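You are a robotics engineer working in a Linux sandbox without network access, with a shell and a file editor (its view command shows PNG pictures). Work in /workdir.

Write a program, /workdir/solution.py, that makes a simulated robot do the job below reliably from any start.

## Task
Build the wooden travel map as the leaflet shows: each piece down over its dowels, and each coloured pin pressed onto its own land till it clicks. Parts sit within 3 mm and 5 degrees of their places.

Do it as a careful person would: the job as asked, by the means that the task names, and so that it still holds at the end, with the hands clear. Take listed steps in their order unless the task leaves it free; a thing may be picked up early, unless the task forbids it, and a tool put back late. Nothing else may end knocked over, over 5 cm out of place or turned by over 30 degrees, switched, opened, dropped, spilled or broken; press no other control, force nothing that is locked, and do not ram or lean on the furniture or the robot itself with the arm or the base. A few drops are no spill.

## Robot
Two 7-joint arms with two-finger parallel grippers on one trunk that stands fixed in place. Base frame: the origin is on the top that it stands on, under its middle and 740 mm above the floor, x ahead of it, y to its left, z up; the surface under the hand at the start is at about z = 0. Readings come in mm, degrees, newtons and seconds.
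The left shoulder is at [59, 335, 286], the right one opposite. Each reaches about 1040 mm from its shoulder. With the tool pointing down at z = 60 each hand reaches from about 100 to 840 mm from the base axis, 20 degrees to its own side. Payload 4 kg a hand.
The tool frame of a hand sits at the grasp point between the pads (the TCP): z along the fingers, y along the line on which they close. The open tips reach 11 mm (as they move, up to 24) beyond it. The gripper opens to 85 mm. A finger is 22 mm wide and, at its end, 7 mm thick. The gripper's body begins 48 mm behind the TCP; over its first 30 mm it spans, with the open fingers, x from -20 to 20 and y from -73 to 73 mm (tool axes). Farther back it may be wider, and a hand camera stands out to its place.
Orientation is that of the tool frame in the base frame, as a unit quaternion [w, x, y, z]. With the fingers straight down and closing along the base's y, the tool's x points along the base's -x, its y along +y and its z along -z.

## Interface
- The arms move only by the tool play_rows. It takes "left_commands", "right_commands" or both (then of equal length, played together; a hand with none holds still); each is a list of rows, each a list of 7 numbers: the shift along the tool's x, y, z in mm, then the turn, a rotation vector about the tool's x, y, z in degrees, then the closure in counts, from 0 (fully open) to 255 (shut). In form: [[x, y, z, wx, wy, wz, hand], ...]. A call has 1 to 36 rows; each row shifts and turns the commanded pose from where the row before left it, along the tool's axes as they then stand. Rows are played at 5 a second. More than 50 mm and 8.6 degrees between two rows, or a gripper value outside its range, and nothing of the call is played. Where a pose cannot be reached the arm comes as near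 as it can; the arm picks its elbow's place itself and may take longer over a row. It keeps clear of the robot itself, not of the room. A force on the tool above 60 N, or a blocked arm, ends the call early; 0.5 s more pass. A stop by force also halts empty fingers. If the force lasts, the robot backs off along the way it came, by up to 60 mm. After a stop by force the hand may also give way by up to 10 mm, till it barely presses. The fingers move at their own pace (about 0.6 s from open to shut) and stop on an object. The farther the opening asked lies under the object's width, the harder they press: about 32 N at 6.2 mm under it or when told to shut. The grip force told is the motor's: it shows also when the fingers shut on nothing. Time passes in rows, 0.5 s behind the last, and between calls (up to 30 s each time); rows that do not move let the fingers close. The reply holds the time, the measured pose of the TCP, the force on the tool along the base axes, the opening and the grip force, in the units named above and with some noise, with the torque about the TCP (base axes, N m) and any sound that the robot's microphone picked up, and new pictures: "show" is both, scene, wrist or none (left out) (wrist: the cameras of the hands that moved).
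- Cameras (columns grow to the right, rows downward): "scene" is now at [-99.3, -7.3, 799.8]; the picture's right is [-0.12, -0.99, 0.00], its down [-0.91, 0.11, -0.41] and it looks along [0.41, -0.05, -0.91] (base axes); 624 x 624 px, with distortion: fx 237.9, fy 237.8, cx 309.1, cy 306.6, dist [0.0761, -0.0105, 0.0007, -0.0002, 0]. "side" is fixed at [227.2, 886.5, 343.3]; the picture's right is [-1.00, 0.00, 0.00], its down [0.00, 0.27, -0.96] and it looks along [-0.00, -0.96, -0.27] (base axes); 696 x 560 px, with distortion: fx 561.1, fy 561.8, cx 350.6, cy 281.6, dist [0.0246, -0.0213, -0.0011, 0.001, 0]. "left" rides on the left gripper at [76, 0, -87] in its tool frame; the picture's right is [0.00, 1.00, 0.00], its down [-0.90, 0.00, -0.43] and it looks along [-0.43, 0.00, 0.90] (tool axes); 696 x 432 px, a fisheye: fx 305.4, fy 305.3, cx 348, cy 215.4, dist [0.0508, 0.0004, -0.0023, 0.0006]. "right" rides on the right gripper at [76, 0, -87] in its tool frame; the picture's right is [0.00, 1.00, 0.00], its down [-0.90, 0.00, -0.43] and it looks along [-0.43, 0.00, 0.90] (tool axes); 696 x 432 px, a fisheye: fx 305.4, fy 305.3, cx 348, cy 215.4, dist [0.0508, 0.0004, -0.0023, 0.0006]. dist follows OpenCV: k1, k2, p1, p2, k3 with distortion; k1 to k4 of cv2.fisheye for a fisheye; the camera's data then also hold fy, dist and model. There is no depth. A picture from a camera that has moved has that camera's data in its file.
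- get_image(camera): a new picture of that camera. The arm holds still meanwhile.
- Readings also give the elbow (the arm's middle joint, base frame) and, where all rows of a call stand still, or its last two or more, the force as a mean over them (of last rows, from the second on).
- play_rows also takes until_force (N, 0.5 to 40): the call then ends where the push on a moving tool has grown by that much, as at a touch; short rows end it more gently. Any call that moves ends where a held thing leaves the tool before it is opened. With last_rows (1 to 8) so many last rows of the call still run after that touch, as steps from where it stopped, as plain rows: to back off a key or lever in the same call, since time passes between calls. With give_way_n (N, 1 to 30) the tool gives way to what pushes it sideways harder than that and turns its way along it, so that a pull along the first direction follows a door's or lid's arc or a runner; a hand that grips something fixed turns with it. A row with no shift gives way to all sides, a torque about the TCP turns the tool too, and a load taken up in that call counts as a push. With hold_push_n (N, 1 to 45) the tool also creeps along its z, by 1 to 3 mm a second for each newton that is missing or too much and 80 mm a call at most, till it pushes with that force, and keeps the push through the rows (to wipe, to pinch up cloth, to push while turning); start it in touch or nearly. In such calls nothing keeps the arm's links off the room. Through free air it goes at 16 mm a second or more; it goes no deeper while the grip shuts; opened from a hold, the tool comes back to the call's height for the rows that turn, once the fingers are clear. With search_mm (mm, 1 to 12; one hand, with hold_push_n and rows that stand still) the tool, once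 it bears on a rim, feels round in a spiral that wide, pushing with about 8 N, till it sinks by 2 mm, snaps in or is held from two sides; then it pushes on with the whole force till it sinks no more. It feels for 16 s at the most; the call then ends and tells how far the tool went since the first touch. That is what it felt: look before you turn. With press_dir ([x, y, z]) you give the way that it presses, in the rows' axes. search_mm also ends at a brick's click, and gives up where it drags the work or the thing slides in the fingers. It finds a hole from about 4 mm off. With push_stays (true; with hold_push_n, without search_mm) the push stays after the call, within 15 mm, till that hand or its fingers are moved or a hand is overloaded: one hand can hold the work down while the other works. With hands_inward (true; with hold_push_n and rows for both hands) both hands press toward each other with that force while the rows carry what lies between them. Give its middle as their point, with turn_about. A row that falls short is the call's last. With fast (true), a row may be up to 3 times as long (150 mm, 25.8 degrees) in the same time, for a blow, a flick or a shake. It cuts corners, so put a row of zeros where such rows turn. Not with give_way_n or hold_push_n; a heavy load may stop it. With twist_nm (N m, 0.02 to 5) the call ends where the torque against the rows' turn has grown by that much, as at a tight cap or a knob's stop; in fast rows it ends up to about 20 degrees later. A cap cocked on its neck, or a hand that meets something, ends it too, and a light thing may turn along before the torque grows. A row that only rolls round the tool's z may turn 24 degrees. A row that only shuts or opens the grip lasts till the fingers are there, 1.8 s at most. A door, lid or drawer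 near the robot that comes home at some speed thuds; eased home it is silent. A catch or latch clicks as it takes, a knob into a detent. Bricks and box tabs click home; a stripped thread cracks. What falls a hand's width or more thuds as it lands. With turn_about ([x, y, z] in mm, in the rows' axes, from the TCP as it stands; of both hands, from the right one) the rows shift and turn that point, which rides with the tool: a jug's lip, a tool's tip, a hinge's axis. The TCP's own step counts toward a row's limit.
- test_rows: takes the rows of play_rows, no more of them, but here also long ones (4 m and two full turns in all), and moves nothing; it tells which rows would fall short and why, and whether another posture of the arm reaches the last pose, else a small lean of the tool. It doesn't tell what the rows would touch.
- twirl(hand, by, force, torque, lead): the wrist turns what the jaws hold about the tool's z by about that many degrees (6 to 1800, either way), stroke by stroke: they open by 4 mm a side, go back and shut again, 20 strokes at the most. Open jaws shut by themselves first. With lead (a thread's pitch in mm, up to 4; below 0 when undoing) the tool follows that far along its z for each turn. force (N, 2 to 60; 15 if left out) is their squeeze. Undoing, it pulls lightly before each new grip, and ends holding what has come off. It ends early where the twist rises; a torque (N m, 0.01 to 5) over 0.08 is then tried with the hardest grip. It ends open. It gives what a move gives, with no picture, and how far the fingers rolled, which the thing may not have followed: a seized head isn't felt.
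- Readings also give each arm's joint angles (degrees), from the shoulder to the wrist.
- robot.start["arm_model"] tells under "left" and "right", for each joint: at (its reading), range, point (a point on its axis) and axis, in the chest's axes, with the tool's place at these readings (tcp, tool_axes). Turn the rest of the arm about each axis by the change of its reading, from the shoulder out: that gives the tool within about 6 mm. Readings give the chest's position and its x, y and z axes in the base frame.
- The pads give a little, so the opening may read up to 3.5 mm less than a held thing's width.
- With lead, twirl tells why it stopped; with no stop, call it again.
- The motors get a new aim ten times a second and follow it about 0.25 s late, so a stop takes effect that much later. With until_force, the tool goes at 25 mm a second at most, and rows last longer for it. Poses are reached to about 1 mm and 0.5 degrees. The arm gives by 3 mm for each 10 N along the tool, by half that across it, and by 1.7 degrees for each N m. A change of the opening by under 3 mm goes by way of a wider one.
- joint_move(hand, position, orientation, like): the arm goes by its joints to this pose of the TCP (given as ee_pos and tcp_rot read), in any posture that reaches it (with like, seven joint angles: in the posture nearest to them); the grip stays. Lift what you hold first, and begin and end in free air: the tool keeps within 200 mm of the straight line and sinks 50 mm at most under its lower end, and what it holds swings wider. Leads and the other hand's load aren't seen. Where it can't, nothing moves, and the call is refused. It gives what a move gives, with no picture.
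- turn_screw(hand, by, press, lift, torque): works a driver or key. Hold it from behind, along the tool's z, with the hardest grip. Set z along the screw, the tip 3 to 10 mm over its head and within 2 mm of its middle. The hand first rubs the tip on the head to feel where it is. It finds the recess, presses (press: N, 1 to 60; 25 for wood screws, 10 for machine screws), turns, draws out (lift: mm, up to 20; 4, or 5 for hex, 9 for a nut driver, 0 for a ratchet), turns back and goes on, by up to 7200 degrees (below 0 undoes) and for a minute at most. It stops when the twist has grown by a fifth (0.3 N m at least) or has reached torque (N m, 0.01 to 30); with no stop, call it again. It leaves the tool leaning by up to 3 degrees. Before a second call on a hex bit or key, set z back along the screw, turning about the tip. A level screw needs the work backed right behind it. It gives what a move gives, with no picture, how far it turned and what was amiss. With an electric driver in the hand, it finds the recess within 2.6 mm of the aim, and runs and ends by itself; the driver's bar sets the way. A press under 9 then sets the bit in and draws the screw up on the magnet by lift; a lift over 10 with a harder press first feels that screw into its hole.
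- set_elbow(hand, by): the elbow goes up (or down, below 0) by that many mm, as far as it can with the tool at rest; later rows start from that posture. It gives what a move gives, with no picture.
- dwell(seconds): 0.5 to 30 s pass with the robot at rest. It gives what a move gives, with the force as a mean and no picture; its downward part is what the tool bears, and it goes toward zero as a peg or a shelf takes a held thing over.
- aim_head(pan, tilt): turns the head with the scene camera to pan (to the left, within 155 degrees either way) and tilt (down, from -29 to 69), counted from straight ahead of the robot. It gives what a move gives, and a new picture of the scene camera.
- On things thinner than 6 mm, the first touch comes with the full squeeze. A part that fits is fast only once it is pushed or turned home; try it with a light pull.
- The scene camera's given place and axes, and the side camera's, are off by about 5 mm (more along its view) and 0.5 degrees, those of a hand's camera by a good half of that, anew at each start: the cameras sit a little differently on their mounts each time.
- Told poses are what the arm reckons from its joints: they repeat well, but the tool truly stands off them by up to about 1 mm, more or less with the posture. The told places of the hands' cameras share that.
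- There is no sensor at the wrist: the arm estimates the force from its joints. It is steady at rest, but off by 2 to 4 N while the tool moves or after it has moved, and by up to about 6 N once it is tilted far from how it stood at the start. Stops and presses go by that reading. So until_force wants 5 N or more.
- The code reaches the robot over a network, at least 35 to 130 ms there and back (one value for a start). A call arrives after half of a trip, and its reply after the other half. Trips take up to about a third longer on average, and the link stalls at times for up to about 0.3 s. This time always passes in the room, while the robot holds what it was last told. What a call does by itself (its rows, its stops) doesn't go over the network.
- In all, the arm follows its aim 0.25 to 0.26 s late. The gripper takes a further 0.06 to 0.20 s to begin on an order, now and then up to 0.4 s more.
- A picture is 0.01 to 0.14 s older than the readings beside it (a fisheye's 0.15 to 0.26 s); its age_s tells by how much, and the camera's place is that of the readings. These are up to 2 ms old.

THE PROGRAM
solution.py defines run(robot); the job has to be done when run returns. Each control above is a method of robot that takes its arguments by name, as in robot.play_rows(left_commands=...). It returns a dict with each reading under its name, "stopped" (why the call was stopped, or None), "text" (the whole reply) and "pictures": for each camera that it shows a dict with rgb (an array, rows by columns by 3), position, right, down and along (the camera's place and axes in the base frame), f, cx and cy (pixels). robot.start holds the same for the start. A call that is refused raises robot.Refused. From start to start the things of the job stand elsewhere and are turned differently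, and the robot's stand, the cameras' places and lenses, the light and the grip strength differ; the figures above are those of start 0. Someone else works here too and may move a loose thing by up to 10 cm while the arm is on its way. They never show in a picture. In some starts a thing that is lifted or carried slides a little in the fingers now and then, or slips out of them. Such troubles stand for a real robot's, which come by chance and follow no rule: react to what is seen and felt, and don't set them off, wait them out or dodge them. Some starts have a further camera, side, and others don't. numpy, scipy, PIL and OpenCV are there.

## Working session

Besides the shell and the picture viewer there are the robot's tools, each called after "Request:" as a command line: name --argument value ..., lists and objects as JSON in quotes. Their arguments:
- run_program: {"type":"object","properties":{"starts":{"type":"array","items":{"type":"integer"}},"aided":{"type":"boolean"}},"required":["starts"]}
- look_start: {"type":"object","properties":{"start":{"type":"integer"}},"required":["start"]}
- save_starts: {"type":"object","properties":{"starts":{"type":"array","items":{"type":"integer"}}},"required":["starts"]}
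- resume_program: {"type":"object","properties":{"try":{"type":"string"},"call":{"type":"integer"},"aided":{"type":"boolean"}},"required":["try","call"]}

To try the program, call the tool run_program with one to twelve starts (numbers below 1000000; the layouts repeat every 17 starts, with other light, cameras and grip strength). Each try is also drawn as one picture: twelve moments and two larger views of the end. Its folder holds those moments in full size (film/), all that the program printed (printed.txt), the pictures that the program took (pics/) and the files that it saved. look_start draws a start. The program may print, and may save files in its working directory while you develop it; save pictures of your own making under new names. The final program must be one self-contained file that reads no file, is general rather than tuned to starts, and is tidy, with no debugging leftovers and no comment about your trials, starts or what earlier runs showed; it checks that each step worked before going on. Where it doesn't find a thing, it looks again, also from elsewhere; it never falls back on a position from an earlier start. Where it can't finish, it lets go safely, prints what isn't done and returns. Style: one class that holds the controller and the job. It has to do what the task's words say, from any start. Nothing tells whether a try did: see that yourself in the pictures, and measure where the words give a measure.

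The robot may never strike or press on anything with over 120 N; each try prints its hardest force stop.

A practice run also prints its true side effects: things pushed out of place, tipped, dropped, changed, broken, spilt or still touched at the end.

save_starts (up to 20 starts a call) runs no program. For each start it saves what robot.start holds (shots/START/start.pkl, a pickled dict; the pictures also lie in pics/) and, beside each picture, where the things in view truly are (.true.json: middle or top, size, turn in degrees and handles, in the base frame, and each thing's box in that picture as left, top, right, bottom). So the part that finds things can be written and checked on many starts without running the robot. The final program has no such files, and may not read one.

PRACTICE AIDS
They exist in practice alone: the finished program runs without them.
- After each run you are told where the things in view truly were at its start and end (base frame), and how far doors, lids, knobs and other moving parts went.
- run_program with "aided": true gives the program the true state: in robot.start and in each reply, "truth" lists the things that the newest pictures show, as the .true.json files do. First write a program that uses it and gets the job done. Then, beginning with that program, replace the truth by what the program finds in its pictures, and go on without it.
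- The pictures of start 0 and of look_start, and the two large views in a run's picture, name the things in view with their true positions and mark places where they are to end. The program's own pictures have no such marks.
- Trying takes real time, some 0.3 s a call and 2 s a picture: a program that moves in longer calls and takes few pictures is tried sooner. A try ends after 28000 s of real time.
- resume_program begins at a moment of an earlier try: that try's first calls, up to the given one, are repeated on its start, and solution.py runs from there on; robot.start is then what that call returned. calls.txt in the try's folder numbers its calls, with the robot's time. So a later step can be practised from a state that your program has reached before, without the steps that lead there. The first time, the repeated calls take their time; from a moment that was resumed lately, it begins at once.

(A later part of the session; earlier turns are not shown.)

```bash
cd /workdir; cat src/b_motion.py
```

```text
class MapBuilder:
    def __init__(self, robot):
        self.robot, self.now = robot, robot.start
        self.random = np.random.default_rng(0)
        self.opening = dict.fromkeys(SIDE, WIDE)      # as asked of each hand
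        self.mount = dict.fromkeys(SIDE, np.eye(4))   # each camera's true pose, from its told one
        self.cast = {}                                # each camera's colour cast
        self.glare = dict.fromkeys(SIDE, 0)           # the cost of using each camera, if it overexposes
        self.table_hue = {}
        self.bare = np.zeros(len(TABLE), bool)        # where the bare table has been seen
        self.board = {}                               # the board's pose as each arm sees it
        self.leaflet = None
        self.where = {}                               # the last known pose of each part
        self.done = []
        self.attempts = dict.fromkeys(PARTS, 3)
        self.held = None
        self.clicked = False
        self.views = []

    # ---- Moving ----

    def call(self, control, **arguments):
        """Works a control and keeps its reply. Tells whether it was neither refused nor stopped."""
        try:
            self.now = control(**arguments)
        except self.robot.Refused as refusal:
            self.log("REFUSED", str(refusal)[:200])
            return False
        self.clicked |= "snap" in self.now["text"]
        return not self.now["stopped"]

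    def pose(self, hand):
        w, *xyz = self.now[hand + "_tcp_rot"]
        pose = frame(self.now[hand + "_ee_pos"])
        pose[:3, :3] = Rotation.from_quat([*xyz, w]).as_matrix()
        return pose

    def rows(self, hand, poses, still=0):
        poses = [self.pose(hand), *poses]
        steps = [step_between(a, b) for a, b in zip(poses, poses[1:])] + [np.zeros(6)] * still
        closure = int(np.clip((86 - self.opening[hand]) / 0.338, 0, 255))
        return {hand + "_commands": [[*step.tolist(), closure] for step in steps]}

    def play(self, hand, poses=(), still=0, **options):
        """Takes a hand through these poses. Tells whether it went through without a stop."""
        while len(poses) + still > MAX_ROWS:
            first, poses = poses[:MAX_ROWS - 6], poses[MAX_ROWS - 6:]
            if not self.play(hand, first) or not self.is_at(hand, first[-1]):
                return False
        return self.call(self.robot.play_rows, **self.rows(hand, poses, still), **options)

    def is_at(self, hand, pose):
        return (abs(step_between(self.pose(hand), pose)) < (4, 4, 4, 2, 2, 2)).all()

    def grip(self, hand, opening):
        self.opening[hand] = opening
        self.play(hand, still=3)
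        return self.now[hand + "_opening"]

    def spell(self, hand, pose):
        """Position and Euler angles of a tool pose, with the yaw counted within the wrist's own range."""
        yaw, pitch, roll = Rotation.from_matrix(pose[:3, :3] @ FINGERS_DOWN).as_euler("ZYX", degrees=True)
        x, y = pose[:2, 3] - WRIST * pose[:2, 2] - SHOULDER[:2] * (1, SIDE[hand])
        near = np.degrees(np.arctan2(y, x)) + SIDE[hand] * (180 - SWIVEL - posture(hand, pose)[0][6])
        return np.r_[pose[:3, 3], near + wrapped(yaw - near), pitch, roll]

    @staticmethod
    def track(stations, stride):
        """Tool poses from the first station on through the others, at most `stride` apart."""
        spelt = []
        for a, b in zip(stations, stations[1:]):
            count = int(max(np.linalg.norm((b - a)[:3]) / stride, np.linalg.norm((b - a)[3:]) / (0.2 * stride))) + 1
            spelt += list(np.linspace(a, b, count + 1)[1:])
        spelt = np.array(spelt)
        return list(tool(spelt[:, :3], *spelt[:, 3:].T))

    def can_follow(self, hand, poses):
        return len(poses) <= MAX_ROWS and "fall short" not in self.robot.test_rows(**self.rows(hand, poses))["text"]

    def line(self, hand, goal, stride=30, **options):
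        """Moves the tool straight to a pose close by."""
        a, b = self.spell(hand, self.pose(hand)), self.spell(hand, goal)
        b[3] = a[3] + wrapped(b[3] - a[3])
        return self.play(hand, self.track([a, b], stride), **options)

    def sheet(self):
        """The pose of the middle of the leaflet's face."""
        return self.leaflet @ frame(roll=90 - LEAFLET_LEAN) @ frame((0, LEAFLET_LENGTH / 2, 0))

    def fixtures(self, hand):
        """The robot, with its other arm parked, and the leaflet: as obstacles, each with a margin."""
        found = [rod((0, 0, -50), (0, 0, 20), 59), (frame((-20, 0, 97)), (88, 24, 9), 8),
                 rod((-14, 0, 108), (-140, 0, 800), 40)]
        found += [rod((60, 330 * side, -50), (60, 332 * side, 290), 58) for side in SIDE.values()]
        parked = self.home(OTHER[hand])
        found.append(rod(backed(parked, WRIST)[:3, 3], backed(parked, 60)[:3, 3], 105))
        return found + [(backed(self.sheet(), 40), (LEAFLET_WIDTH / 2, LEAFLET_LENGTH / 2, 40), MARGIN)]

    def kit(self, hand, but=None):
        """The board, the pins and the pieces' knobs, as obstacles."""
        found = [(self.board[hand] @ frame((0, 0, -BOARD_TOP)), (*BOARD_HALF, BOARD_TOP), 0)]
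        for name, pose in self.where.items():
            if name not in (but, self.handle(but).kind):
                ends, radius = ((8, 20), HEAD_RADIUS) if name in PINS else ((9, STUD_TOP - 5), KNOB_RADIUS + 1)
                found.append(rod(*carried(pose, [(0, 0, z) for z in ends]), radius))
        return found

    def travel(self, hand, goal, **options):
        """Moves a hand to a pose: up till it is well above the kit, round whatever is in the way, and down."""
        balls = hand_shape(max(self.opening[hand], 20))
        if self.held:
            balls = np.vstack([balls, self.held.balls])

        def lowest(poses):
            return (carried(poses, balls[:, :3])[..., 2] - balls[:, 3]).min(-1)

        ends = np.array([self.pose(hand), goal])
        start, end = (self.spell(hand, pose) for pose in ends)
        a, b = (start, end) + np.outer(np.maximum(CRUISE - lowest(ends), 0), (0, 0, 1, 0, 0, 0))
        share = np.linspace(0, 1, 13)[:, None]
        for count in (1, 200):
            vias = (a + b) / 2 + self.random.normal(size=(count, 6)) * (count > 1) * (110, 110, 0, 35, 12, 0)
            vias[count // 2 + 1:, 2] += self.random.uniform(0, 150, len(vias[count // 2 + 1:]))
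            ways = np.concatenate([a + share * (vias[:, None] - a), vias[:, None] + share * (b - vias[:, None])], 1)
            poses = tool(ways[..., :3], *np.moveaxis(ways[..., 3:], -1, 0))
            ease = np.stack([np.minimum(clearance(poses, balls, self.fixtures(hand)), 12),
                             np.minimum(lowest(poses), CRUISE), -20 * np.maximum(strain(hand, poses), 0.5)])
            lack = np.clip(np.minimum(ease[..., :1], ease[..., -1:]) - 4 - ease, 0, None).max(-1)
            cost = np.linalg.norm(np.diff(ways, axis=1) * (1, 1, 2, 1, 3, 3), axis=-1).sum(-1) + 50 * lack.sum(0)
            for best in np.argsort(cost)[:6]:
                stations = [start, a, vias[best], b, end]
                if lack[:, best].max() < (0.1 if count == 1 else 6) and self.can_follow(hand, self.track(stations, 80)):
                    went = self.play(hand, self.track(stations, 26 if self.held else 38), **options)
                    return went and self.is_at(hand, goal)
        return False

    def home(self, hand):
        return tool((330, 570 * SIDE[hand], 190), 150 * SIDE[hand])

    def unwind(self, hand):
        """Brings an arm home by its joints, into the posture that the plans count on."""
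        pose = self.pose(hand)
        if pose[2, 3] < 170:
            self.line(hand, backed(pose, 180 - pose[2, 3]), until_force=15)
        for goal in (lifted(self.home(hand), height) for height in (0, 80, 160)):
            *xyz, w = Rotation.from_matrix(goal[:3, :3]).as_quat().tolist()
            if self.call(self.robot.joint_move, hand=hand, position=goal[:3, 3].tolist(), orientation=[w, *xyz],
                         like=posture(hand, goal)[0].tolist()):
                break

    def park(self, hand):
        if not self.is_at(hand, self.home(hand)) and not self.travel(hand, self.home(hand)):
            self.unwind(hand)

    def visit(self, hand, goal):
        """Parks the other arm, takes an empty hand to a pose and gives its picture from there."""
        self.park(OTHER[hand])
        if not self.travel(hand, goal, still=2, show="wrist"):
            self.unwind(hand)
            if not self.travel(hand, goal, still=2, show="wrist"):
                return None
        return self.view(hand)

    # ---- Looking ----

    def view(self, camera):
        """The newest picture of a camera, with all that is needed to measure in it."""
        if camera not in self.now["pictures"]:
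            self.call(self.robot.get_image, camera=camera)
        picture = self.now["pictures"][camera]
        told = frame(picture["position"])
        told[:3, :3] = Rotation.from_matrix(np.transpose([picture[k] for k in ("right", "down", "along")])).as_matrix()
        view = SimpleNamespace(rgb=blur(picture["rgb"].astype(np.float32), 0.5), hand=camera, pose=told,
                               focal=(picture["f"], picture["fy"]), centre=(picture["cx"], picture["cy"]),
                               dist=picture["dist"], fisheye=picture["model"] == "fisheye", images={})
        if camera in SIDE:
            view.pose, view.tool, view.opening = told @ self.mount[camera], self.pose(camera), self.now[camera + "_opening"]
        return view

    def look_at(self, point, back, hands=SIDE, yaw=None, pitch=10):
        """A picture of a point from an easy pose about `back` away, at the yaw and pitch wished for if it can be."""
        choices = grid(np.arange(-180, 180, 15), np.arange(-30, 51, 10), (back, 0.75 * back, 1.25 * back))
        poses = tool(point, choices[:, 0], choices[:, 1], back=choices[:, 2])
        ranked = []
        for hand in hands:
            self.opening[hand] = WIDE
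            gap = clearance(poses, hand_shape(WIDE), self.fixtures(hand) + self.kit(hand))
            turn = abs(wrapped(choices[:, 0] - (self.spell(hand, self.pose(hand))[3] if yaw is None else yaw)))
            cost = 3 * strain(hand, poses) + np.clip(20 - gap, 0, None) ** 2 / 100 + (choices[:, 2] != back) / 2
            cost += ((choices[:, 1] - pitch) / 30) ** 2 + turn / (200 if yaw is None else 50)
            cost += self.is_at(hand, self.home(hand)) / 2
            ranked += [(cost[i] + self.glare[hand], hand, i) for i in np.argsort(cost)[:20:4] if gap[i] > 5 and cost[i] < 10]
        for _, hand, i in sorted(ranked)[:3]:
            view = self.visit(hand, poses[i])
            if view:
                self.views.append(view)
                return view
        return None

    # ---- The board and the leaflet ----

    @staticmethod
    def against_table(view):
        """How far each pixel's colour lies from the table's, and by how much it is lighter."""
        pixels = project(view, at_height(grid(np.arange(100, 600, 10), np.arange(-500, 501, 10)), 0))
        logs = np.log(view.rgb + 5)
        logs -= np.median([sample(channel, pixels) for channel in np.moveaxis(logs, -1, 0)], axis=1)
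        return np.linalg.norm(logs - logs.mean(-1, keepdims=True), axis=-1), logs[..., 2]

    def find_furniture(self, pan):
        """Finds the board, but for half a turn, and the foot of the leaflet with the head's camera."""
        self.call(self.robot.aim_head, pan=pan, tilt=60)
        view = self.view("scene")
        red, _, blue = np.moveaxis(view.rgb + 5, -1, 0)
        cells = grid(*[np.arange(-half - 18, half + 20, 4) for half in BOARD_HALF])
        depth = (BOARD_HALF - abs(cells)).min(1)
        cells, inside = cells[depth < 30], depth[depth < 30] > 0
        score, board = match(view, np.log(blue / red), frame((400, 0, BOARD_TOP)), 280, cells,
                             np.where(inside, 1 / inside.sum(), -1 / (~inside).sum()), np.arange(-180, 0, 2), 4)
        cells = grid(np.arange(-LEAFLET_WIDTH / 2 - 30, LEAFLET_WIDTH / 2 + 30, 3), np.arange(-13.5, 15, 3))
        inside = (abs(cells[:, 0]) < LEAFLET_WIDTH / 2) & (cells[:, 1] > 0)
        tint, light = self.against_table(view)
        paper = np.clip(light / 0.3, 0, 1) - 0.6 * np.clip(1.5 - tint / 0.07, 0, 1)
        contrast, self.leaflet = match(view, paper, frame((520, 0, 0)), 220, cells,
                                       np.where(inside, 1 / inside.sum(), -1 / (~inside).sum()), np.arange(-130, -50), 3)
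        self.board = dict.fromkeys(SIDE, board)
        self.log("furniture", score, contrast, board[:2, 3], self.leaflet[:2, 3])
        return score > 0.15 and contrast > 0.75

    def fit_leaflet(self):
        """Sets the leaflet's foot on the paper's edge, as the views at hand show it."""
        foot = grid(np.arange(-190, 191, 4), [0], [0])

        def measure(view, pose, reach):
            seen = foot[in_sight(view, carried(pose, foot))]
            normals = np.tile(-pose[:3, 1], (len(seen), 1))
            pixels, across, strength = find_edges(view, self.image(view, "white"), carried(pose, seen), normals, reach)
            return seen, pixels - across * EDGE_BIAS["white"], across, strength > 0.1

        pose, counts = fit(measure, self.views, self.leaflet, (0.01, 6, 0.01, 0.01, 0.01, 1.5), (10, 5, 3))
        self.log("leaflet", step_between(self.leaflet, pose), counts.sum(0))
        if counts[:, 0].sum() > 0.5 * counts[:, 1].sum():
            self.leaflet = pose

    def before_leaflet(self, view, points):
        """Which points have the leaflet behind them in a view."""
        local = np.linalg.inv(self.sheet())
        eye, points = carried(local, [view.pose[:3, 3]])[0], carried(local, points)
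        hits = eye + (points - eye) * eye[2] / np.maximum(eye[2] - points[..., 2:], 1e-3)
        return (abs(hits[..., :2]) < (LEAFLET_WIDTH / 2, LEAFLET_LENGTH / 2)).all(-1)

    def lines(self, view):
        """An image of the thin bright lines on the board's blue face."""
        if "lines" not in view.images:
            light = np.log(view.rgb @ np.float32([0, 0.6, 0.4]) + 5)
            blueness = blur(view.rgb[..., 2] - view.rgb[..., 0], 1.5) / (blur(view.rgb[..., 2], 1.5) + 20)
            face = cv2.dilate((blueness > 0.05).astype(np.float32), np.ones((11, 11)))
            view.images["face"] = cv2.erode(face, np.ones((15, 15)))
            view.images["lines"] = (blur(light, 0.5) - blur(light, 2.5)) * view.images["face"]
        return view.images["lines"]

    def printed(self):
        """Points and normals of the outlines printed on the board that no piece covers yet."""
        bare = [border(np.array(land[3:]) * PRINT_SCALE + PRINT_SHIFT, 1.5)
                for name, land in LANDS.items() if name not in self.done]
        return [at_height(np.vstack(part), 0) for part in zip(*bare)]

    def fit_board(self, view, pose, slack, reaches=(4, 2.5, 1.5)):
        image, (points, normals) = self.lines(view), self.printed()

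        def measure(view, pose, reach):
            placed = carried(pose, points)
            seen = in_sight(view, placed) & (sample(view.images["face"], project(view, placed)) > 0.5)
            seen &= unit(view.pose[:3, 3] - placed)[:, 2] > 0.55
            pixels, across, strength = find_edges(view, image, placed[seen], normals[seen] @ pose[:3, :3].T, reach, True)
            return points[seen], pixels, across, strength > 0.04

        pose, ((agree, due),) = fit(measure, [view], pose, slack, reaches)
        self.log("board", agree, due, pose[:3, 3])
        return pose if agree > max(20, 0.6 * due) else None

    def seek_board(self, view, reach, yaws, slack):
        points = self.printed()[0][:, :2]
        _, pose = match(view, np.clip(self.lines(view), 0, 0.15), self.board[view.hand], reach, points,
                        np.ones(len(points)), yaws, 1.5)
        return self.fit_board(view, pose, slack)

    def calibrate(self, hand):
        """Looks at the board from several sides to learn how this hand's camera sits, and where the board is."""
        shots = []
        for aside, turn, pitch, back in ((60, 80, 20, 190), (-60, 140, 0, 130), (0, 200, 30, 150), (70, 270, 10, 170),
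                                         (-70, 220, -10, 110), (0, 110, 10, 100)):
            point = self.board[hand][:3, 3] + (-10, aside * SIDE[hand], 0)
            view = self.look_at(point, back, [hand], (turn - 40) * SIDE[hand], pitch)
            yaws = np.arange(-4, 4.1, 0.8)
            pose = view and self.seek_board(view, 25, np.r_[yaws, yaws + 180], (20, 20, 20, 5, 5, 5))
            if pose is not None:
                shots.append((view.pose, np.linalg.inv(view.pose) @ pose))
                self.board[hand] = pose
        if len(shots) < 4:
            return False
        first = self.board[hand]

        def misses(x):
            mount, board = step_pose(x[:6]), first @ step_pose(x[6:])
            apart = [step_between(board, told @ mount @ seen) * (3, 3, 3, 10, 10, 10) for told, seen in shots]
            return np.r_[np.ravel(apart), x[:6] / (4, 4, 4, 0.6, 0.6, 0.6), board[2, 3] - BOARD_TOP]

        result = least_squares(misses, np.zeros(12), loss="soft_l1")
        self.mount[hand], self.board[hand] = step_pose(result.x[:6]), first @ step_pose(result.x[6:])
        for view in self.views:
            if view.hand == hand:
                view.pose = view.pose @ self.mount[hand]
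        self.balance(hand, [view for view in self.views if view.hand == hand])
        self.log("calibrated", hand, result.x[:6], self.board[hand][:3, 3], abs(result.fun).max())
        return True

    def balance(self, hand, views):
        """Takes a camera's glare, its colour cast from the board's blue, and the table's colour from round the board."""
        self.cast[hand], self.glare[hand] = np.zeros(2), 15 * np.mean([view.rgb.max(-1) > 250 for view in views])
        cells = grid(*[np.arange(-half - 65, half + 70, 10) for half in BOARD_HALF])
        depth, cells = (BOARD_HALF - abs(cells)).min(1), carried(self.board[hand], at_height(cells, 0))
        board, table = (np.median(np.vstack([self.hues_at(view, part)[0] for view in views]), axis=0)
                        for part in (cells[depth > 10], cells[depth < -20]))
        self.cast[hand] = board - BOARD_HUE
        self.table_hue[hand] = table - self.cast[hand]
```

```bash
cd /workdir; cat src/c_parts.py
```

```text
    # ---- The parts ----

    def hues(self, view):
        """Each pixel's colour, without the camera's cast. Overexposed pixels take a neighbour's, or are white."""
        if "hues" not in view.images:
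            _, nearest = ndimage.distance_transform_edt(view.rgb.max(-1) > 250, return_indices=True)
            logs = np.log(view.rgb + 5)[tuple(nearest)]
            view.images["hues"] = logs[..., ::2] - logs[..., 1:2]
        coloured = np.clip((250 - view.rgb.min(-1, keepdims=True)) / 15, 0, 1)
        return coloured * (view.images["hues"] - np.float32(self.cast[view.hand]))

    def hues_at(self, view, points):
        """The colours at those of the points that are in sight, and which these are."""
        seen = in_sight(view, points)
        columns, rows = np.rint(project(view, points[seen])).astype(int).T
        return self.hues(view)[rows, columns], seen

    def image(self, view, name):
        """An image in which a part, or any knob, stands out from all round it."""
        key = "wood" if name in LANDS else name
        if key not in view.images:
            red, green, _ = np.moveaxis(view.rgb, -1, 0)
            if key == "wood":
                image = np.clip(self.hues(view) @ (2, -0.6) + 0.2, 0, 1)
            elif key == "light":
                image = red / (blur(red, 6) + 5)
            elif key == "contrast":
                image = np.hypot(*np.gradient(np.log(green + 10)))
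            elif key == "white":
                off = np.maximum(abs(blur(self.hues(view), 0.5) + (0.005, 0.03)) - (0.025, 0.08), 0).sum(-1)
                image = np.clip(1 - off / 0.11, 0, np.clip(5 * green / np.median(green[:200]) - 1, 0, 1))
                image = cv2.morphologyEx(image, cv2.MORPH_OPEN, np.ones((3, 3)))
            else:
                a, b, least = HUES[key]
                along, off = np.moveaxis(self.hues(view) @ np.array([[a, -b], [b, a]]) / np.hypot(a, b), -1, 0)
                image = np.minimum(along / np.hypot(a, b), 1) - 2 * np.maximum(abs(off) - 0.08, 0)
                image = np.maximum(image, 0) + 0.5 - least
            view.images[key] = image.astype(np.float32)
        return view.images[key]

    def handle(self, name):
        """What a part is found and taken by: a pin's head, a piece's knob, or the pin that has clicked onto it."""
        if name in PINS:
            return SimpleNamespace(kind=name, height=HEAD_HEIGHT, radius=HEAD_RADIUS)
        for pin in self.done:
            if pin in PINS and PINS[pin] == name:
                return SimpleNamespace(kind=pin, height=KNOB_TOP + HEAD_HEIGHT, radius=HEAD_RADIUS)
        return SimpleNamespace(kind="knob", height=GRIP_HEIGHT, radius=KNOB_RADIUS)

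    def blobs(self, view, handle):
        """The directions in which a view shows a blob like this handle."""
        mask = cv2.morphologyEx(np.uint8(self.image(view, handle.kind) > 0.5), cv2.MORPH_CLOSE, np.ones((5, 5)))
        inner = cv2.distanceTransform(mask, cv2.DIST_L2, 5)
        smooth = blur(inner, 1.5)
        rows, columns = np.nonzero((inner > 2) & (smooth == cv2.dilate(smooth, np.ones((15, 15)))))
        if not len(rows):
            return np.zeros((0, 3))
        eye, directions = view.pose[:3, 3], rays(view, np.c_[columns, rows])
        down = np.maximum(-directions[:, 2], 1e-3)
        size = inner[rows, columns] * (eye[2] - 20) / down / view.focal[0] / handle.radius
        on_the_way = frame(eye + directions * ((eye[2] - np.arange(12, eye[2], 25)[:, None]) / down)[..., None])
        free = clearance(on_the_way, np.zeros((1, 4)), self.fixtures(view.hand), np.inf).min(0) > -MARGIN
        return directions[(down > 0.45) & (size > 0.55) & (size < 1.5) & free]

    def spots(self, name):
        """Points at which the views at hand agree on such a blob and no other part is known, the best first."""
        handle = self.handle(name)
        blobs = [(view.pose[:3, 3], direction) for view in self.views for direction in self.blobs(view, handle)]
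        eyes, directions = np.moveaxis(np.reshape(blobs, (-1, 2, 3)), 1, 0)
        heights = np.arange(6, 70, 2)[:, None]
        points = (eyes + directions * ((heights - eyes[:, 2]) / directions[:, 2])[..., None]).reshape(-1, 3)
        points = points[(abs(points[:, :2] - (330, 0)) < (450, 760)).all(1)]
        votes = np.exp(-(np.cross(points[:, None] - eyes, directions) ** 2).sum(-1) / 30)
        found = []
        while votes.size and votes.max() > 0.9:
            best = (votes.sum(1) - abs(points[:, 2] - GRIP_HEIGHT) / 100).argmax()
            found.append(points[best])
            votes[:, votes[best] >= min(0.1, votes[best].max())] = 0
        taken = [middle(pose) for other, pose in self.where.items() if other not in (name, handle.kind)]
        return [spot for spot in found if all(np.linalg.norm(spot - place) > 10 for place in taken)]

    def resemblance(self, view, name, poses):
        """How well each of many poses of a part agrees with a view, from 0 to 1."""
        image = self.image(view, name)
        if name in PINS:
            points = carried(poses, (PIN_POINTS[::41] - (0, 0, 14)) * 0.85 + (0, 0, 14))
            # White paper behind it says nothing for a white pin.
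            most = 1 - 0.5 * self.before_leaflet(view, points) if name == "white" else 1
            return np.clip(sample(image, project(view, points)) / 0.7, 0, most).mean(-1)
        points, normals = piece_rim(name, 6, carried(np.linalg.inv(poses), view.pose[None, :3, 3])[..., 0, :])
        inside, outside = (sample(image, project(view, carried(poses, points + way * normals))) for way in (-2.5, 2.5))
        # On other wood only a line of shadow shows where it ends.
        seam = np.clip(sample(self.image(view, "contrast"), project(view, carried(poses, points))) / 0.15, 0, 0.6)
        return np.clip((inside - outside + seam * np.minimum(inside, outside)) / 0.7, -0.3, 1).mean(-1)

    def edges(self, view, name, pose, reach):
        """Looks for a part's edges in a view, as fit() needs them."""
        eye = carried(np.linalg.inv(pose), [view.pose[:3, 3]])[0]
        if name in PINS:
            keep = abs((PIN_NORMALS * unit(eye - PIN_POINTS)).sum(1)) < 0.055
            points, normals = PIN_POINTS[keep], PIN_NORMALS[keep]
            keep = ~through_pin(eye, points + 0.8 * normals)
            groups = [(name, points[keep], normals[keep])]
        else:
            groups = [(name, *piece_rim(name, 1.5, eye)), ("light", *hole_rims(name))]
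        marks = []
        for kind, points, normals in groups:
            seen = in_sight(view, carried(pose, points))
            if name in LANDS:
                handle = self.handle(name)
                balls = [(0, 0, GRIP_HEIGHT, 9), (0, 0, STUD_TOP - 4, 7), (0, 0, handle.height, handle.radius + 3)]
                if self.held and self.held.name in PINS:
                    balls += list(np.c_[carried(np.linalg.inv(pose) @ view.tool, self.held.balls[:, :3]), (9, 11)])
                for *centre, radius in balls:
                    seen &= ~behind_ball(eye, points, centre, radius)
            placed = carried(pose, points[seen]), normals[seen] @ pose[:3, :3].T
            pixels, across, strength = find_edges(view, self.image(view, kind), *placed, reach)
            pixels -= across * EDGE_BIAS[kind]
            if kind == "white" or kind in LANDS:
                # Against its own colour only the shading sets it off.
                others, _, contrast = find_edges(view, self.image(view, "contrast"), *placed, reach, ridge=True)
                pixels, strength = np.where(strength[:, None] > 0.1, pixels, others), np.maximum(strength, contrast)
            marks.append((points[seen], pixels, across, strength > 0.06))
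        return [np.concatenate(column) for column in zip(*marks)]

    def fit_part(self, name, views, pose, slack, reaches=(6, 3, 2), expected=None):
        """A part's pose fitted to its edges, and the share of them that each view shows where they belong."""
        pose, counts = fit(lambda view, pose, reach: self.edges(view, name, pose, reach), views, pose, slack, reaches, expected)
        return pose, counts[:, 0] / np.maximum(counts[:, 1], 30)

    def follow(self, name, view, pose, slack):
        """The pose of a part that lies about where it is expected, from one view. None if it doesn't."""
        guess, best = pose, (0.6, None)
        for _ in range(2):
            found, (share,) = self.fit_part(name, [view], guess, slack, expected=pose)
            self.log("follow", name, share, step_between(pose, found), self.resemblance(view, name, found))
            if share > best[0] and self.resemblance(view, name, found) > 0.33:
                best = (share, found)
            if best[0] > 0.8:
                break
            guesses = pose @ np.array([step_pose(step) for step in self.random.normal(0, 2, (1500, 6)) * slack])
            guess = guesses[self.resemblance(view, name, guesses).argmax()]
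        return best[1]

    def guesses(self, name, spot, askew):
        """Poses that would put a part's handle about at a spot: level, askew or far askew."""
        if name in PINS:
            turns = grid(np.arange(0, 360, 15) if askew else [0], [[0], [PIN_LYING], [30, 55, 75, 100, 180]][askew])
            heads = spot + grid((0, -3, 3), (0, -3, 3), (0, -5, 5, -10, -15))
            return backed(frame(heads[:, None], *turns.T), HEAD_HEIGHT).reshape(-1, 4, 4)
        leans = grid(np.arange(0, 360, [360, 45, 20][askew]), [[0], [10, 22], [36]][askew])
        leans = frame(spot, *leans.T) @ frame(yaw=-leans[:, 0])
        return (leans[:, None] @ frame((0, 0, -self.handle(name).height), np.arange(0, 360, 4))).reshape(-1, 4, 4)

    def candidates(self, name, spots, askew):
        """The likeliest poses of a part, each with the nearest views that show it."""
        ranked = []
        for spot in spots:
            near = [view for view in self.views if in_sight(view, spot[None])[0]]
            near = sorted(near, key=lambda view: np.linalg.norm(view.pose[:3, 3] - spot))[:4]
            if near:
                poses = self.guesses(name, spot, askew)
                scores = np.array([self.resemblance(view, name, poses) for view in near])
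                best = scores.sum(0).argmax()
                # A lying pin looks much the same from either end.
                other = (scores.sum(0) * ((poses[:, :3, :3] * poses[best, :3, :3]).sum((1, 2)) < 0)).argmax()
                rank = np.sort(scores[:, best])[-2:].mean() + len(near) / 20
                ranked += [(rank, poses[i], near) for i in (best, other)[:2 if askew else 1]]
        return [entry[1:] for entry in sorted(ranked, key=lambda entry: -entry[0])[:4]]

    def locate(self, name, least=0.5):
        """Finds a part in the views at hand and notes its pose. Tells how sure that is, from `least` to 1, else 0."""
        spots, best = self.spots(name)[:30], (least, None)
        for askew, enough in enumerate((0.9, 0.85, 0)):
            for guess, near in self.candidates(name, spots, askew):
                turns = ((0.05, 0.05, 10), (10, 0.2, 0.05) if name in PINS else (5, 5, 10), (5, 5, 10))[askew]
                pose, _ = self.fit_part(name, near, guess, (5, 5, 5, *turns), (6, 4, 3))
                shares = [min(self.fit_part(name, [view], pose, (0.5,) * 3 + (0.05,) * 3, (3, 1.6))[1][0],
                              self.resemblance(view, name, pose) + 0.3) for view in near]
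                score = np.mean(np.sort([*shares, 0.45, 0.45])[-3:]) - 0.03 * askew - max(-pose[2, 3] - 4, 0) / 30
                self.log("  try", name, askew, np.array(shares), pose[:3, 3], pose[2, 2])
                if score > best[0]:
                    best = (score, pose)
                if best[0] > 0.9 and not askew:
                    break
            if best[0] > enough:
                break
        for view in self.views:
            view.images.pop(name, None)
        self.log("locate", name, best[0], best[1] is not None and best[1][:3, 3])
        if best[1] is None:
            return 0
        self.where[name] = settled(name, best[1])
        return best[0]
```

```bash
cd /workdir; cat src/d_job.py
```

```text
    # ---- Searching ----

    def survey(self, hand, scatter):
        for x, y in LOOKOUTS + self.random.uniform(-scatter, scatter, LOOKOUTS.shape):
            self.look_at((x, y * SIDE[hand], 0), 200, [hand])

    def take_stock(self, sought):
        """Notes from the views at hand where the loose parts are and where the table is bare. Gives those found."""
        loose = [name for name in PARTS if name not in self.done]
        found = [name for name in loose if self.locate(name, 0.5 if name in sought else 0.7)]
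        self.bare[:] = False
        for view in self.views:
            hues, seen = self.hues_at(view, TABLE)
            self.bare[seen] |= np.linalg.norm(hues - self.table_hue[view.hand], axis=1) < 0.05
        return found

    def look_round(self, name):
        """Looks from three sides at where a part was last seen, and once more if it shows only faintly."""
        for _ in range(2):
            self.views = []
            for yaw in np.arange(0, 360, 120) + self.random.uniform(0, 120):
                self.look_at(self.where[name][:3, 3] * (1, 1, 0), 190, yaw=yaw, pitch=-10)
            certainty = self.locate(name)
            if not 0 < certainty < 0.75:
                break
        return certainty > 0.65

    def find(self, name):
        """Looks for a part round its last known place, then all over the table."""
        if name in self.where and self.look_round(name):
            return True
        for scatter in (30, 80):
            self.views = []
            for hand in SIDE:
                self.survey(hand, scatter)
            if name in self.take_stock([name]) and self.look_round(name):
                return True
        return False

    def move_board(self, before, after):
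        """Notes that the board, with all that is on it, has slid as from one pose to another."""
        turn = angle_about(before[:3, 0], after[:3, 0], (0, 0, 1))
        move = frame(after[:3, 3] * (1, 1, 0), turn) @ frame(before[:3, 3] * (-1, -1, 0))
        self.board = {hand: move @ board for hand, board in self.board.items()}
        self.where.update({name: self.seat("left", name) for name in self.done})

    def inspect(self):
        """Looks over the board, follows it if it has been moved, and strikes off the pieces that have left their seats."""
        self.views = []
        for east, north, pitch in ((-100, 30, 10), (110, -30, 30), (-60, -30, 30), (70, 30, 0)):
            self.look_at(carried(self.board["left"], [(east, north, 0)])[0], 210, pitch=pitch)
        shown = [name for name in self.done if PINS.get(name, name) in self.done and self.handle(name).kind in ("knob", name)]
        seen = [name for name in shown if self.locate(name) > 0.6]
        found = {name: self.where[name] for name in seen}
        if len(seen) > 2:
            board, knobs = self.board["left"], np.array([LANDS[PINS.get(name, name)][0] for name in seen])
            places = carried(np.linalg.inv(board), [found[name][:3, 3] for name in seen])[:, :2]
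            x, y, turn = least_squares(lambda v: (knobs @ frame(yaw=v[2])[:2, :2].T + v[:2] - places).ravel(),
                                       np.ones(3), loss="soft_l1").x
            self.move_board(board, board @ frame((x, y, 0), turn))
        for view in self.views if len(seen) <= 2 else ():
            board = self.seek_board(view, 130, np.arange(-40, 41), (20, 20, 1, 0.3, 0.3, 5))
            if board is not None:
                self.move_board(self.board[view.hand], board)
                break
        for name in shown:
            self.where[name] = self.seat("left", name)
            if name in seen and self.is_seated(name, found[name]):
                continue
            self.log("DOUBT", name)
            if self.look_round(name) and self.is_seated(name, self.where[name]):
                self.where[name] = self.seat("left", name)
            else:
                self.done.remove(PINS.get(name, name))
        self.log("BOARD", self.board["left"][:3, 3], len(self.done))

    # ---- Planning ----

    def seat(self, hand, name):
        """Where a part belongs."""
        return self.board[hand] @ frame((*LANDS[PINS.get(name, name)][0], KNOB_TOP if name in PINS else 0))

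    def ground(self):
        """A map of the heights of the board and the pieces, in cells of 1 mm all over the workspace."""
        outlines = [carried(self.board["left"], at_height(BOARD_HALF * [(1, 1), (1, -1), (-1, -1), (-1, 1)], 0))]
        outlines += [carried(pose, piece_rim(name, 10)[0]) for name, pose in self.where.items() if name in LANDS]
        heights = np.zeros((2 * WORKSPACE,) * 2, np.float32)
        for outline in sorted(outlines, key=lambda outline: outline[:, 2].max()):
            cv2.fillPoly(heights, [np.int32(np.rint(outline[:, 1::-1] + WORKSPACE))], outline[:, 2].max())
        return heights

    def effort(self, hand, name, poses, openings):
        """The cost of working at each of these tool poses: of coming along the fingers, and of lifting."""
        hover = backed(poses, HOVER)
        stations = np.stack([poses, backed(poses, HOVER / 2), hover, lifted(hover, 25), lifted(poses, 25)])
        cost = 3 * strain(hand, stations).max(0) + (tilt(poses) / 30) ** 2
        usable = (cost < 9) & (tilt(poses) < MAX_TILT)
        if usable.any():
            balls = hand_shape(np.broadcast_to(openings, usable.shape)[usable])
            big, small = (clearance(stations[:, usable], balls, obstacles).min(0)
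                          for obstacles in (self.fixtures(hand), self.kit(hand, name)))
            cost[usable] += np.clip(8 - np.minimum(big, small), 0, 8) ** 2 / 12 + np.clip(-big, 0, None) / 2
            cost[usable] += 100 * (np.minimum(big + MARGIN, small) < 0.5)
        return cost + 100 * ~usable

    def transfer(self, name, start, tried=(), places=None, onward=0):
        """The cheapest way to take a part, in one grasp, to its seat or to one of some places, each with its onward cost."""
        grasps, widths, openings, grip_cost = pin_grasps(start, self.ground()) if name in PINS else piece_grasps(self.handle(name))
        plans = []
        for hand in SIDE:
            # A pin may be turned about its axis on the way to its seat, a piece may not.
            ends = self.seat(hand, name) @ frame(yaw=YAWS if name in PINS else [0]) if places is None else places
            taking = grip_cost + self.glare[hand] + self.effort(hand, name, start @ grasps, openings)
            for plan in tried:
                likeness = (plan.tool[:3, :3] * (start @ grasps)[:, :3, :3]).sum((1, 2))
                taking += 2 * (plan.hand == hand) * np.clip(likeness - 2, 0, 1)
            taking += 100 * (tilt(ends[0] @ grasps) > MAX_TILT)
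            taking += 100 * (abs(grasps[:, 2, 1]) > 0.01) * (ends[0, 2, 2] > UPRIGHT)
            few = np.argsort(taking + self.random.uniform(0, 1.5, len(taking)))[:2500 // len(ends)]
            swing = np.array([np.linalg.norm(step_between(start, end)[3:]) for end in ends])
            cost = taking[few] + self.effort(hand, name, ends[:, None] @ grasps[few], openings[few])
            cost += (swing / 200 + onward)[:, None]
            end, i = ends[cost.min(1).argmin()], few[cost.min(0).argmin()]
            plans.append(SimpleNamespace(name=name, hand=hand, cost=cost.min(), grasp=grasps[i], width=widths[i],
                                         opening=openings[i], tool=start @ grasps[i], goal=end, final=places is None))
        return min(plans, key=lambda plan: plan.cost)

    def free_places(self, name):
        """Some poses on the bare table, near its middle, with room for a part. A fallen pin lies in them."""
        room = ndimage.distance_transform_edt(np.pad(self.bare.reshape(len(TABLE_X), -1), 1))[1:-1, 1:-1].ravel() * 5
        for other, pose in self.where.items():
            if other != name:
                room = np.minimum(room, np.linalg.norm(TABLE - pose[:3, 3], axis=1) - extent(other))
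        off_board = (abs(carried(np.linalg.inv(self.board["left"]), TABLE)[:, :2]) - BOARD_HALF).max(1)
        spots = TABLE[np.minimum(room, off_board) > extent(name) + 15]
        remoteness = np.linalg.norm(spots - (350, 0, 0), axis=1) * self.random.uniform(1, 6, len(spots))
        spots = spots[np.argsort(remoteness)[:16]]
        yaws = self.random.uniform(0, 360, len(spots))
        if name in PINS and self.where[name][2, 2] < UPRIGHT:
            return backed(frame(spots + (0, 0, HEAD_RADIUS), yaws, PIN_LYING), HEAD_HEIGHT)
        return frame(spots, yaws)

    def plan(self, name, tried):
        """How to take a part to its seat or, if that is too hard, first to a better place. None if there is no way."""
        best = self.transfer(name, self.where[name], tried)
        places = self.free_places(name) if best.cost > 10 else ()
        if len(places):
            onward = np.array([2 + self.transfer(name, place).cost for place in places])
            best = min(best, self.transfer(name, self.where[name], tried, places, onward), key=lambda plan: plan.cost)
        self.log("plan", name, best.hand, best.cost, best.final, best.opening, self.spell(best.hand, best.tool), self.spell(best.hand, best.goal @ best.grasp))
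        return best if best.cost < 100 else None

    # ---- Handling ----

    def hold(self, name, pose):
        """Notes a part's pose in the hand."""
        if name in PINS:
            balls = np.array([(0, 0, FOOT_RADIUS, FOOT_RADIUS), (0, 0, HEAD_HEIGHT, HEAD_RADIUS)])
        else:
            rim = piece_rim(name, 14)[0][:, :2]
            balls = np.c_[rim, np.full((len(rim), 2), PIECE_TOP / 2)]
        self.held = SimpleNamespace(name=name, pose=pose, balls=np.c_[carried(pose, balls[:, :3]), balls[:, 3]])

    def still_holds(self, hand):
        """Tells whether the part is still between the fingers; if not, notes where it was lost."""
        if self.held and self.now[hand + "_opening"] < 4:
            self.log("LOST", self.held.name, self.now["stopped"], self.pose(hand)[:3, 3])
            self.where[self.held.name], self.held = frame((self.pose(hand) @ self.held.pose)[:3, 3] * (1, 1, 0)), None
        return self.held is not None

    def tool_for(self, pose):
        """The tool pose that puts the held part at a pose."""
        return pose @ np.linalg.inv(self.held.pose)

    @staticmethod
    def headroom(name, pose):
        """By how much a part has to be lifted from a pose to pass over all that is on the board."""
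        return max(BOARD_TOP + KNOB_TOP + (PIN_TOP + 8 if name in PINS else 24) - pose[2, 3], 15)

    def pick(self, plan):
        """Takes a part and lifts it."""
        hand, name = plan.hand, plan.name
        self.opening[hand] = plan.opening
        view = self.visit(hand, backed(self.where[name] @ plan.grasp, HOVER))
        lean = 0.05 if self.where[name][2, 2] > 0.999 else 4
        pose = view and self.follow(name, view, self.where[name], (3, 3, 1, lean, lean, 3 if name in LANDS else 0.05))
        if pose is None:
            return False
        self.where[name], goal = pose, pose @ plan.grasp
        self.line(hand, backed(goal, 40))
        if self.line(hand, goal, 10, until_force=9):
            self.align(hand, goal, 0.8)
        else:
            # A finger has met something low. That will do if the pads have come past the part's widest.
            self.log("TOUCH", name, self.now["stopped"], step_between(self.pose(hand), goal))
            widest = carried(np.linalg.inv(self.pose(hand)) @ pose, [(0, 0, self.handle(name).height)])
            if widest[0, 2] > FINGER_TIP - 2:
                return False
            self.line(hand, backed(self.pose(hand), 1))
        width = self.grip(hand, 0)
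        self.log("grip", name, width, step_between(self.pose(hand), goal))
        if not (2 * FOOT_RADIUS if name in PINS else plan.width) - 3.5 < width < plan.width + 3.5:
            return False
        held = np.linalg.inv(self.pose(hand)) @ pose
        held[1, 3] += (middle(np.linalg.inv(plan.grasp)) - middle(held))[1]
        self.hold(name, held)
        return self.lift(hand)

    def lift(self, hand):
        """Lifts the held part straight up, and on along the fingers."""
        start = self.pose(hand)
        height = self.headroom(self.held.name, start @ self.held.pose)
        clear = lifted(start, min(height, 15 if self.held.name in PINS else 32))
        top = backed(clear, (start[2, 3] + height - clear[2, 3]) / -start[2, 2])
        self.play(hand, [lifted(start, 2), lifted(start, 7), *np.linspace(clear, top, 3 + int(tilt(start) > 40))])
        return self.still_holds(hand)

    def align(self, hand, goal, within):
        """Takes out what the joints have fallen short of a pose."""
        for _ in range(3):
            if np.linalg.norm((self.pose(hand) - goal)[:2, 3]) > within:
                self.play(hand, [goal], still=1)
        self.log("align", step_between(self.pose(hand), goal))

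    def show_over(self, hand, goal):
        """Brings the held part above a pose, and measures anew how it is held. Gives the picture."""
        name = self.held.name
        arrived = self.travel(hand, self.tool_for(lifted(goal, self.headroom(name, goal))), still=2, show="wrist")
        if not self.still_holds(hand) or not arrived:
            self.log("NOT ARRIVED", name, self.now["stopped"])
            return None
        view, turn = self.view(hand), 3 if name in LANDS else 0.05
        # It may have slid in the fingers: a little, or a piece as far as its stud.
        for slack in ((1.5, 1.5, 0.7, 3, 3, turn), (2, 2, 6, 6, 6, turn))[:2 if name in LANDS else 1]:
            pose = self.follow(name, view, view.tool @ self.held.pose, slack)
            if pose is not None:
                self.hold(name, np.linalg.inv(view.tool) @ pose)
                return view
        return view if name in PINS else None

    def sight(self, view, name):
        """A part's seat as a picture from right over it shows it. None if the seat isn't there."""
        board, seat = self.board[view.hand], self.seat(view.hand, name)
        if name in LANDS:
            seen = self.fit_board(view, board, (2, 2, 0.7, 0.2, 0.2, 0.4))
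            seen = self.seek_board(view, 12, np.arange(-3, 3.1), (2, 2, 0.7, 0.2, 0.2, 1)) if seen is None else seen
        else:
            land = self.seat(view.hand, PINS[name])
            seen = self.follow(PINS[name], view, land, (2.5, 2.5, 0.7, 0.2, 0.2, 1))
            seen = None if seen is None else frame((seen - land)[:3, 3]) @ board
        if seen is None:
            # A hand that leans far sees too little of the board to tell.
            return seat if view.tool[2, 2] > -0.85 else None
        self.move_board(board, seen)
        return seen @ np.linalg.inv(board) @ seat

    def press_down(self, hand, goal, beyond, force):
        """Presses the tool straight down to a pose and a little beyond, and eases off again."""
        start = self.pose(hand)
        way = (start - goal)[2, 3] + beyond
        poses = [lifted(start, -depth) for depth in np.linspace(0, way, min(int(way / 1.5), MAX_ROWS - 4) + 2)[1:]]
        stopped = not self.play(hand, poses, still=1, until_force=force)
        self.log("lower", (self.pose(hand) - goal)[2, 3], stopped, self.clicked, np.array(self.now[hand + "_wrist_force"]), (self.pose(hand) - start)[:2, 3])
        if not stopped:
            self.play(hand, [lifted(self.pose(hand), (self.pose(hand) - goal)[2, 3] + beyond)])

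    def insert(self, hand, seat):
        """Sets the held piece down over its dowels, or presses the held pin onto its stud. Tells whether it is home."""
        is_pin, goal = self.held.name in PINS, self.tool_for(seat)
        play, beyond, force, push = (0.6, 7, 15, 22) if is_pin else (0.25, 2.5, 7, 9)

        def height():
            return (self.pose(hand) - goal)[2, 3]

        def is_home():
            return self.clicked if is_pin else height() < 2.5

        self.clicked = False
        self.line(hand, lifted(goal, DOWEL + 3), 12, still=1)
        self.align(hand, lifted(goal, DOWEL + 3), play)
        if self.still_holds(hand):
            self.press_down(hand, goal, beyond, force)
        if not is_home() and -2 < height() < DOWEL + 4 and self.still_holds(hand):
            self.play(hand, still=2, hold_push_n=push, search_mm=3.5, press_dir=(-goal[2, :3]).tolist())
            self.log("SEARCH", (self.pose(hand) - goal)[:3, 3], self.clicked)
        if is_home() and height() > 3:
            # The hand has given way and taken the land up with the pin.
            self.press_down(hand, goal, 1, 7)
        return is_home()

    def release(self, plan):
        """Opens the fingers as they were before the grip and draws them back. Gives the picture from there."""
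        hand = plan.hand
        if self.held:
            self.where[self.held.name], self.held = settled(self.held.name, self.pose(hand) @ self.held.pose), None
        self.grip(hand, plan.opening)
        self.line(hand, backed(self.pose(hand), HOVER), 20, still=2, show="wrist")
        return self.view(hand)

    def set_down(self, plan, place):
        """Lowers the held part till it rests at a place, and lets go."""
        self.line(plan.hand, self.tool_for(lifted(place, 12)), 12, until_force=9)
        if self.still_holds(plan.hand):
            self.press_down(plan.hand, self.tool_for(place), 2.5, 7)
        self.release(plan)

    def put(self, plan):
        """Takes the held part to where a plan ends and lets go of it there. Tells whether that worked."""
        hand, name = plan.hand, plan.name
        for _ in range(3):
            view = self.show_over(hand, plan.goal)
            if view and not plan.final:
                self.set_down(plan, plan.goal)
                return True
            seat = view and self.sight(view, name)
            if seat is None:
                return False
            if name in PINS:
                pin = view.tool @ self.held.pose
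                seat = seat @ frame(yaw=angle_about(seat[:3, 1], pin[:3, 1], seat[:3, 2]))
            self.log("seat", name, (seat - self.seat(hand, name))[:3, 3], step_between(view.tool @ self.held.pose, seat))
            if self.insert(hand, seat):
                pose = self.follow(name, self.release(plan), seat, (1.5, 1.5, 0.7, 0.5, 0.5, 1 if name in LANDS else 0.05))
                looks_right = pose is not None and self.is_seated(name, pose)
                if looks_right or name in PINS:
                    self.tick(name)
                return looks_right
            if not self.still_holds(hand) or not self.lift(hand):
                return False
        return False

    def is_seated(self, name, pose):
        """Tells whether a piece lies flat at its seat, or a pin stands on its stud."""
        off = abs(step_between(self.seat("left", name), pose))
        if name in PINS:
            return (off[:2] < 12).all() and abs(pose[2, 3] - BOARD_TOP - KNOB_TOP - 3) < 8 and pose[2, 2] > 0.95
        return (off < (5, 5, 3.5, 3, 3, 4)).all()

    def put_back(self, plan):
        """Puts what the hand holds back where it came from or, failing that, straight down; draws the hand clear."""
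        hand = plan.hand
        if self.still_holds(hand):
            place = self.where[plan.name]
            self.line(hand, lifted(self.pose(hand), 15))
            if not self.travel(hand, self.tool_for(lifted(place, self.headroom(plan.name, place) + 15))):
                place = self.pose(hand) @ self.held.pose
                place[2, 3] = 0
            if self.still_holds(hand):
                self.set_down(plan, place)
        if self.pose(hand)[2, 3] < 100:
            self.release(plan)

    def recover(self, plan):
        """After a move has failed. If it wasn't for a lost part, the board may not be as it was."""
        doubtful = self.still_holds(plan.hand)
        self.put_back(plan)
        if doubtful:
            self.inspect()

    # ---- The job ----

    def tick(self, name):
        """Notes a part as done."""
        self.done.append(name)
        self.where.update({name: self.seat("left", name) for name in self.done})

    def assemble(self, name):
        """Brings a part to its seat, in as many moves and tries as it takes. Tells whether it was seen there."""
        tried, stuck = [], 0
        went_well = name in self.where and not self.is_seated(name, self.where[name])
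        for _ in range(10):
            if stuck > 1 or name in PINS and PINS[name] not in self.done or not went_well and not self.find(name):
                return False
            if name in LANDS and self.is_seated(name, self.where[name]):
                self.tick(name)
                return True
            plan = self.plan(name, tried)
            went_well = plan is not None and self.pick(plan) and self.put(plan)
            self.log("RESULT", name, went_well, self.now["time"])
            if name in self.done:
                return went_well
            if plan is None:
                stuck += 1
            elif not went_well:
                tried.append(plan)
                self.recover(plan)
        return False

    def prepare(self):
        """Finds the board, the leaflet and the parts."""
        for hand in SIDE:
            self.unwind(hand)
        if not any(self.find_furniture(pan) for pan in (0, -15, 15)):
            return False
        rough = self.board["left"]
        for hand in SIDE:
            if not any(self.calibrate(hand) for _ in range(2)):
                return False
            self.survey(hand, 0)
        self.leaflet[:2, 3] += (self.board["left"] - rough)[:2, 3]
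        self.fit_leaflet()
        self.take_stock(PARTS)
        return True

    def next_part(self):
        """The first part in the leaflet's order that is still to be done and can be."""
        ready = (name for name, left in self.attempts.items() if left and PINS.get(name) in (None, *self.done))
        return next((name for name in ready if name not in self.done), None)

    def build(self):
        if self.prepare():
            while name := self.next_part():
                self.attempts[name] -= 1
                if not self.assemble(name) or not self.next_part():
                    self.inspect()
        for hand in SIDE:
            self.park(hand)
        missing = [name for name in self.attempts if name not in self.done]
        print("Not done: " + ", ".join(missing) if missing else "The map is built.")
```

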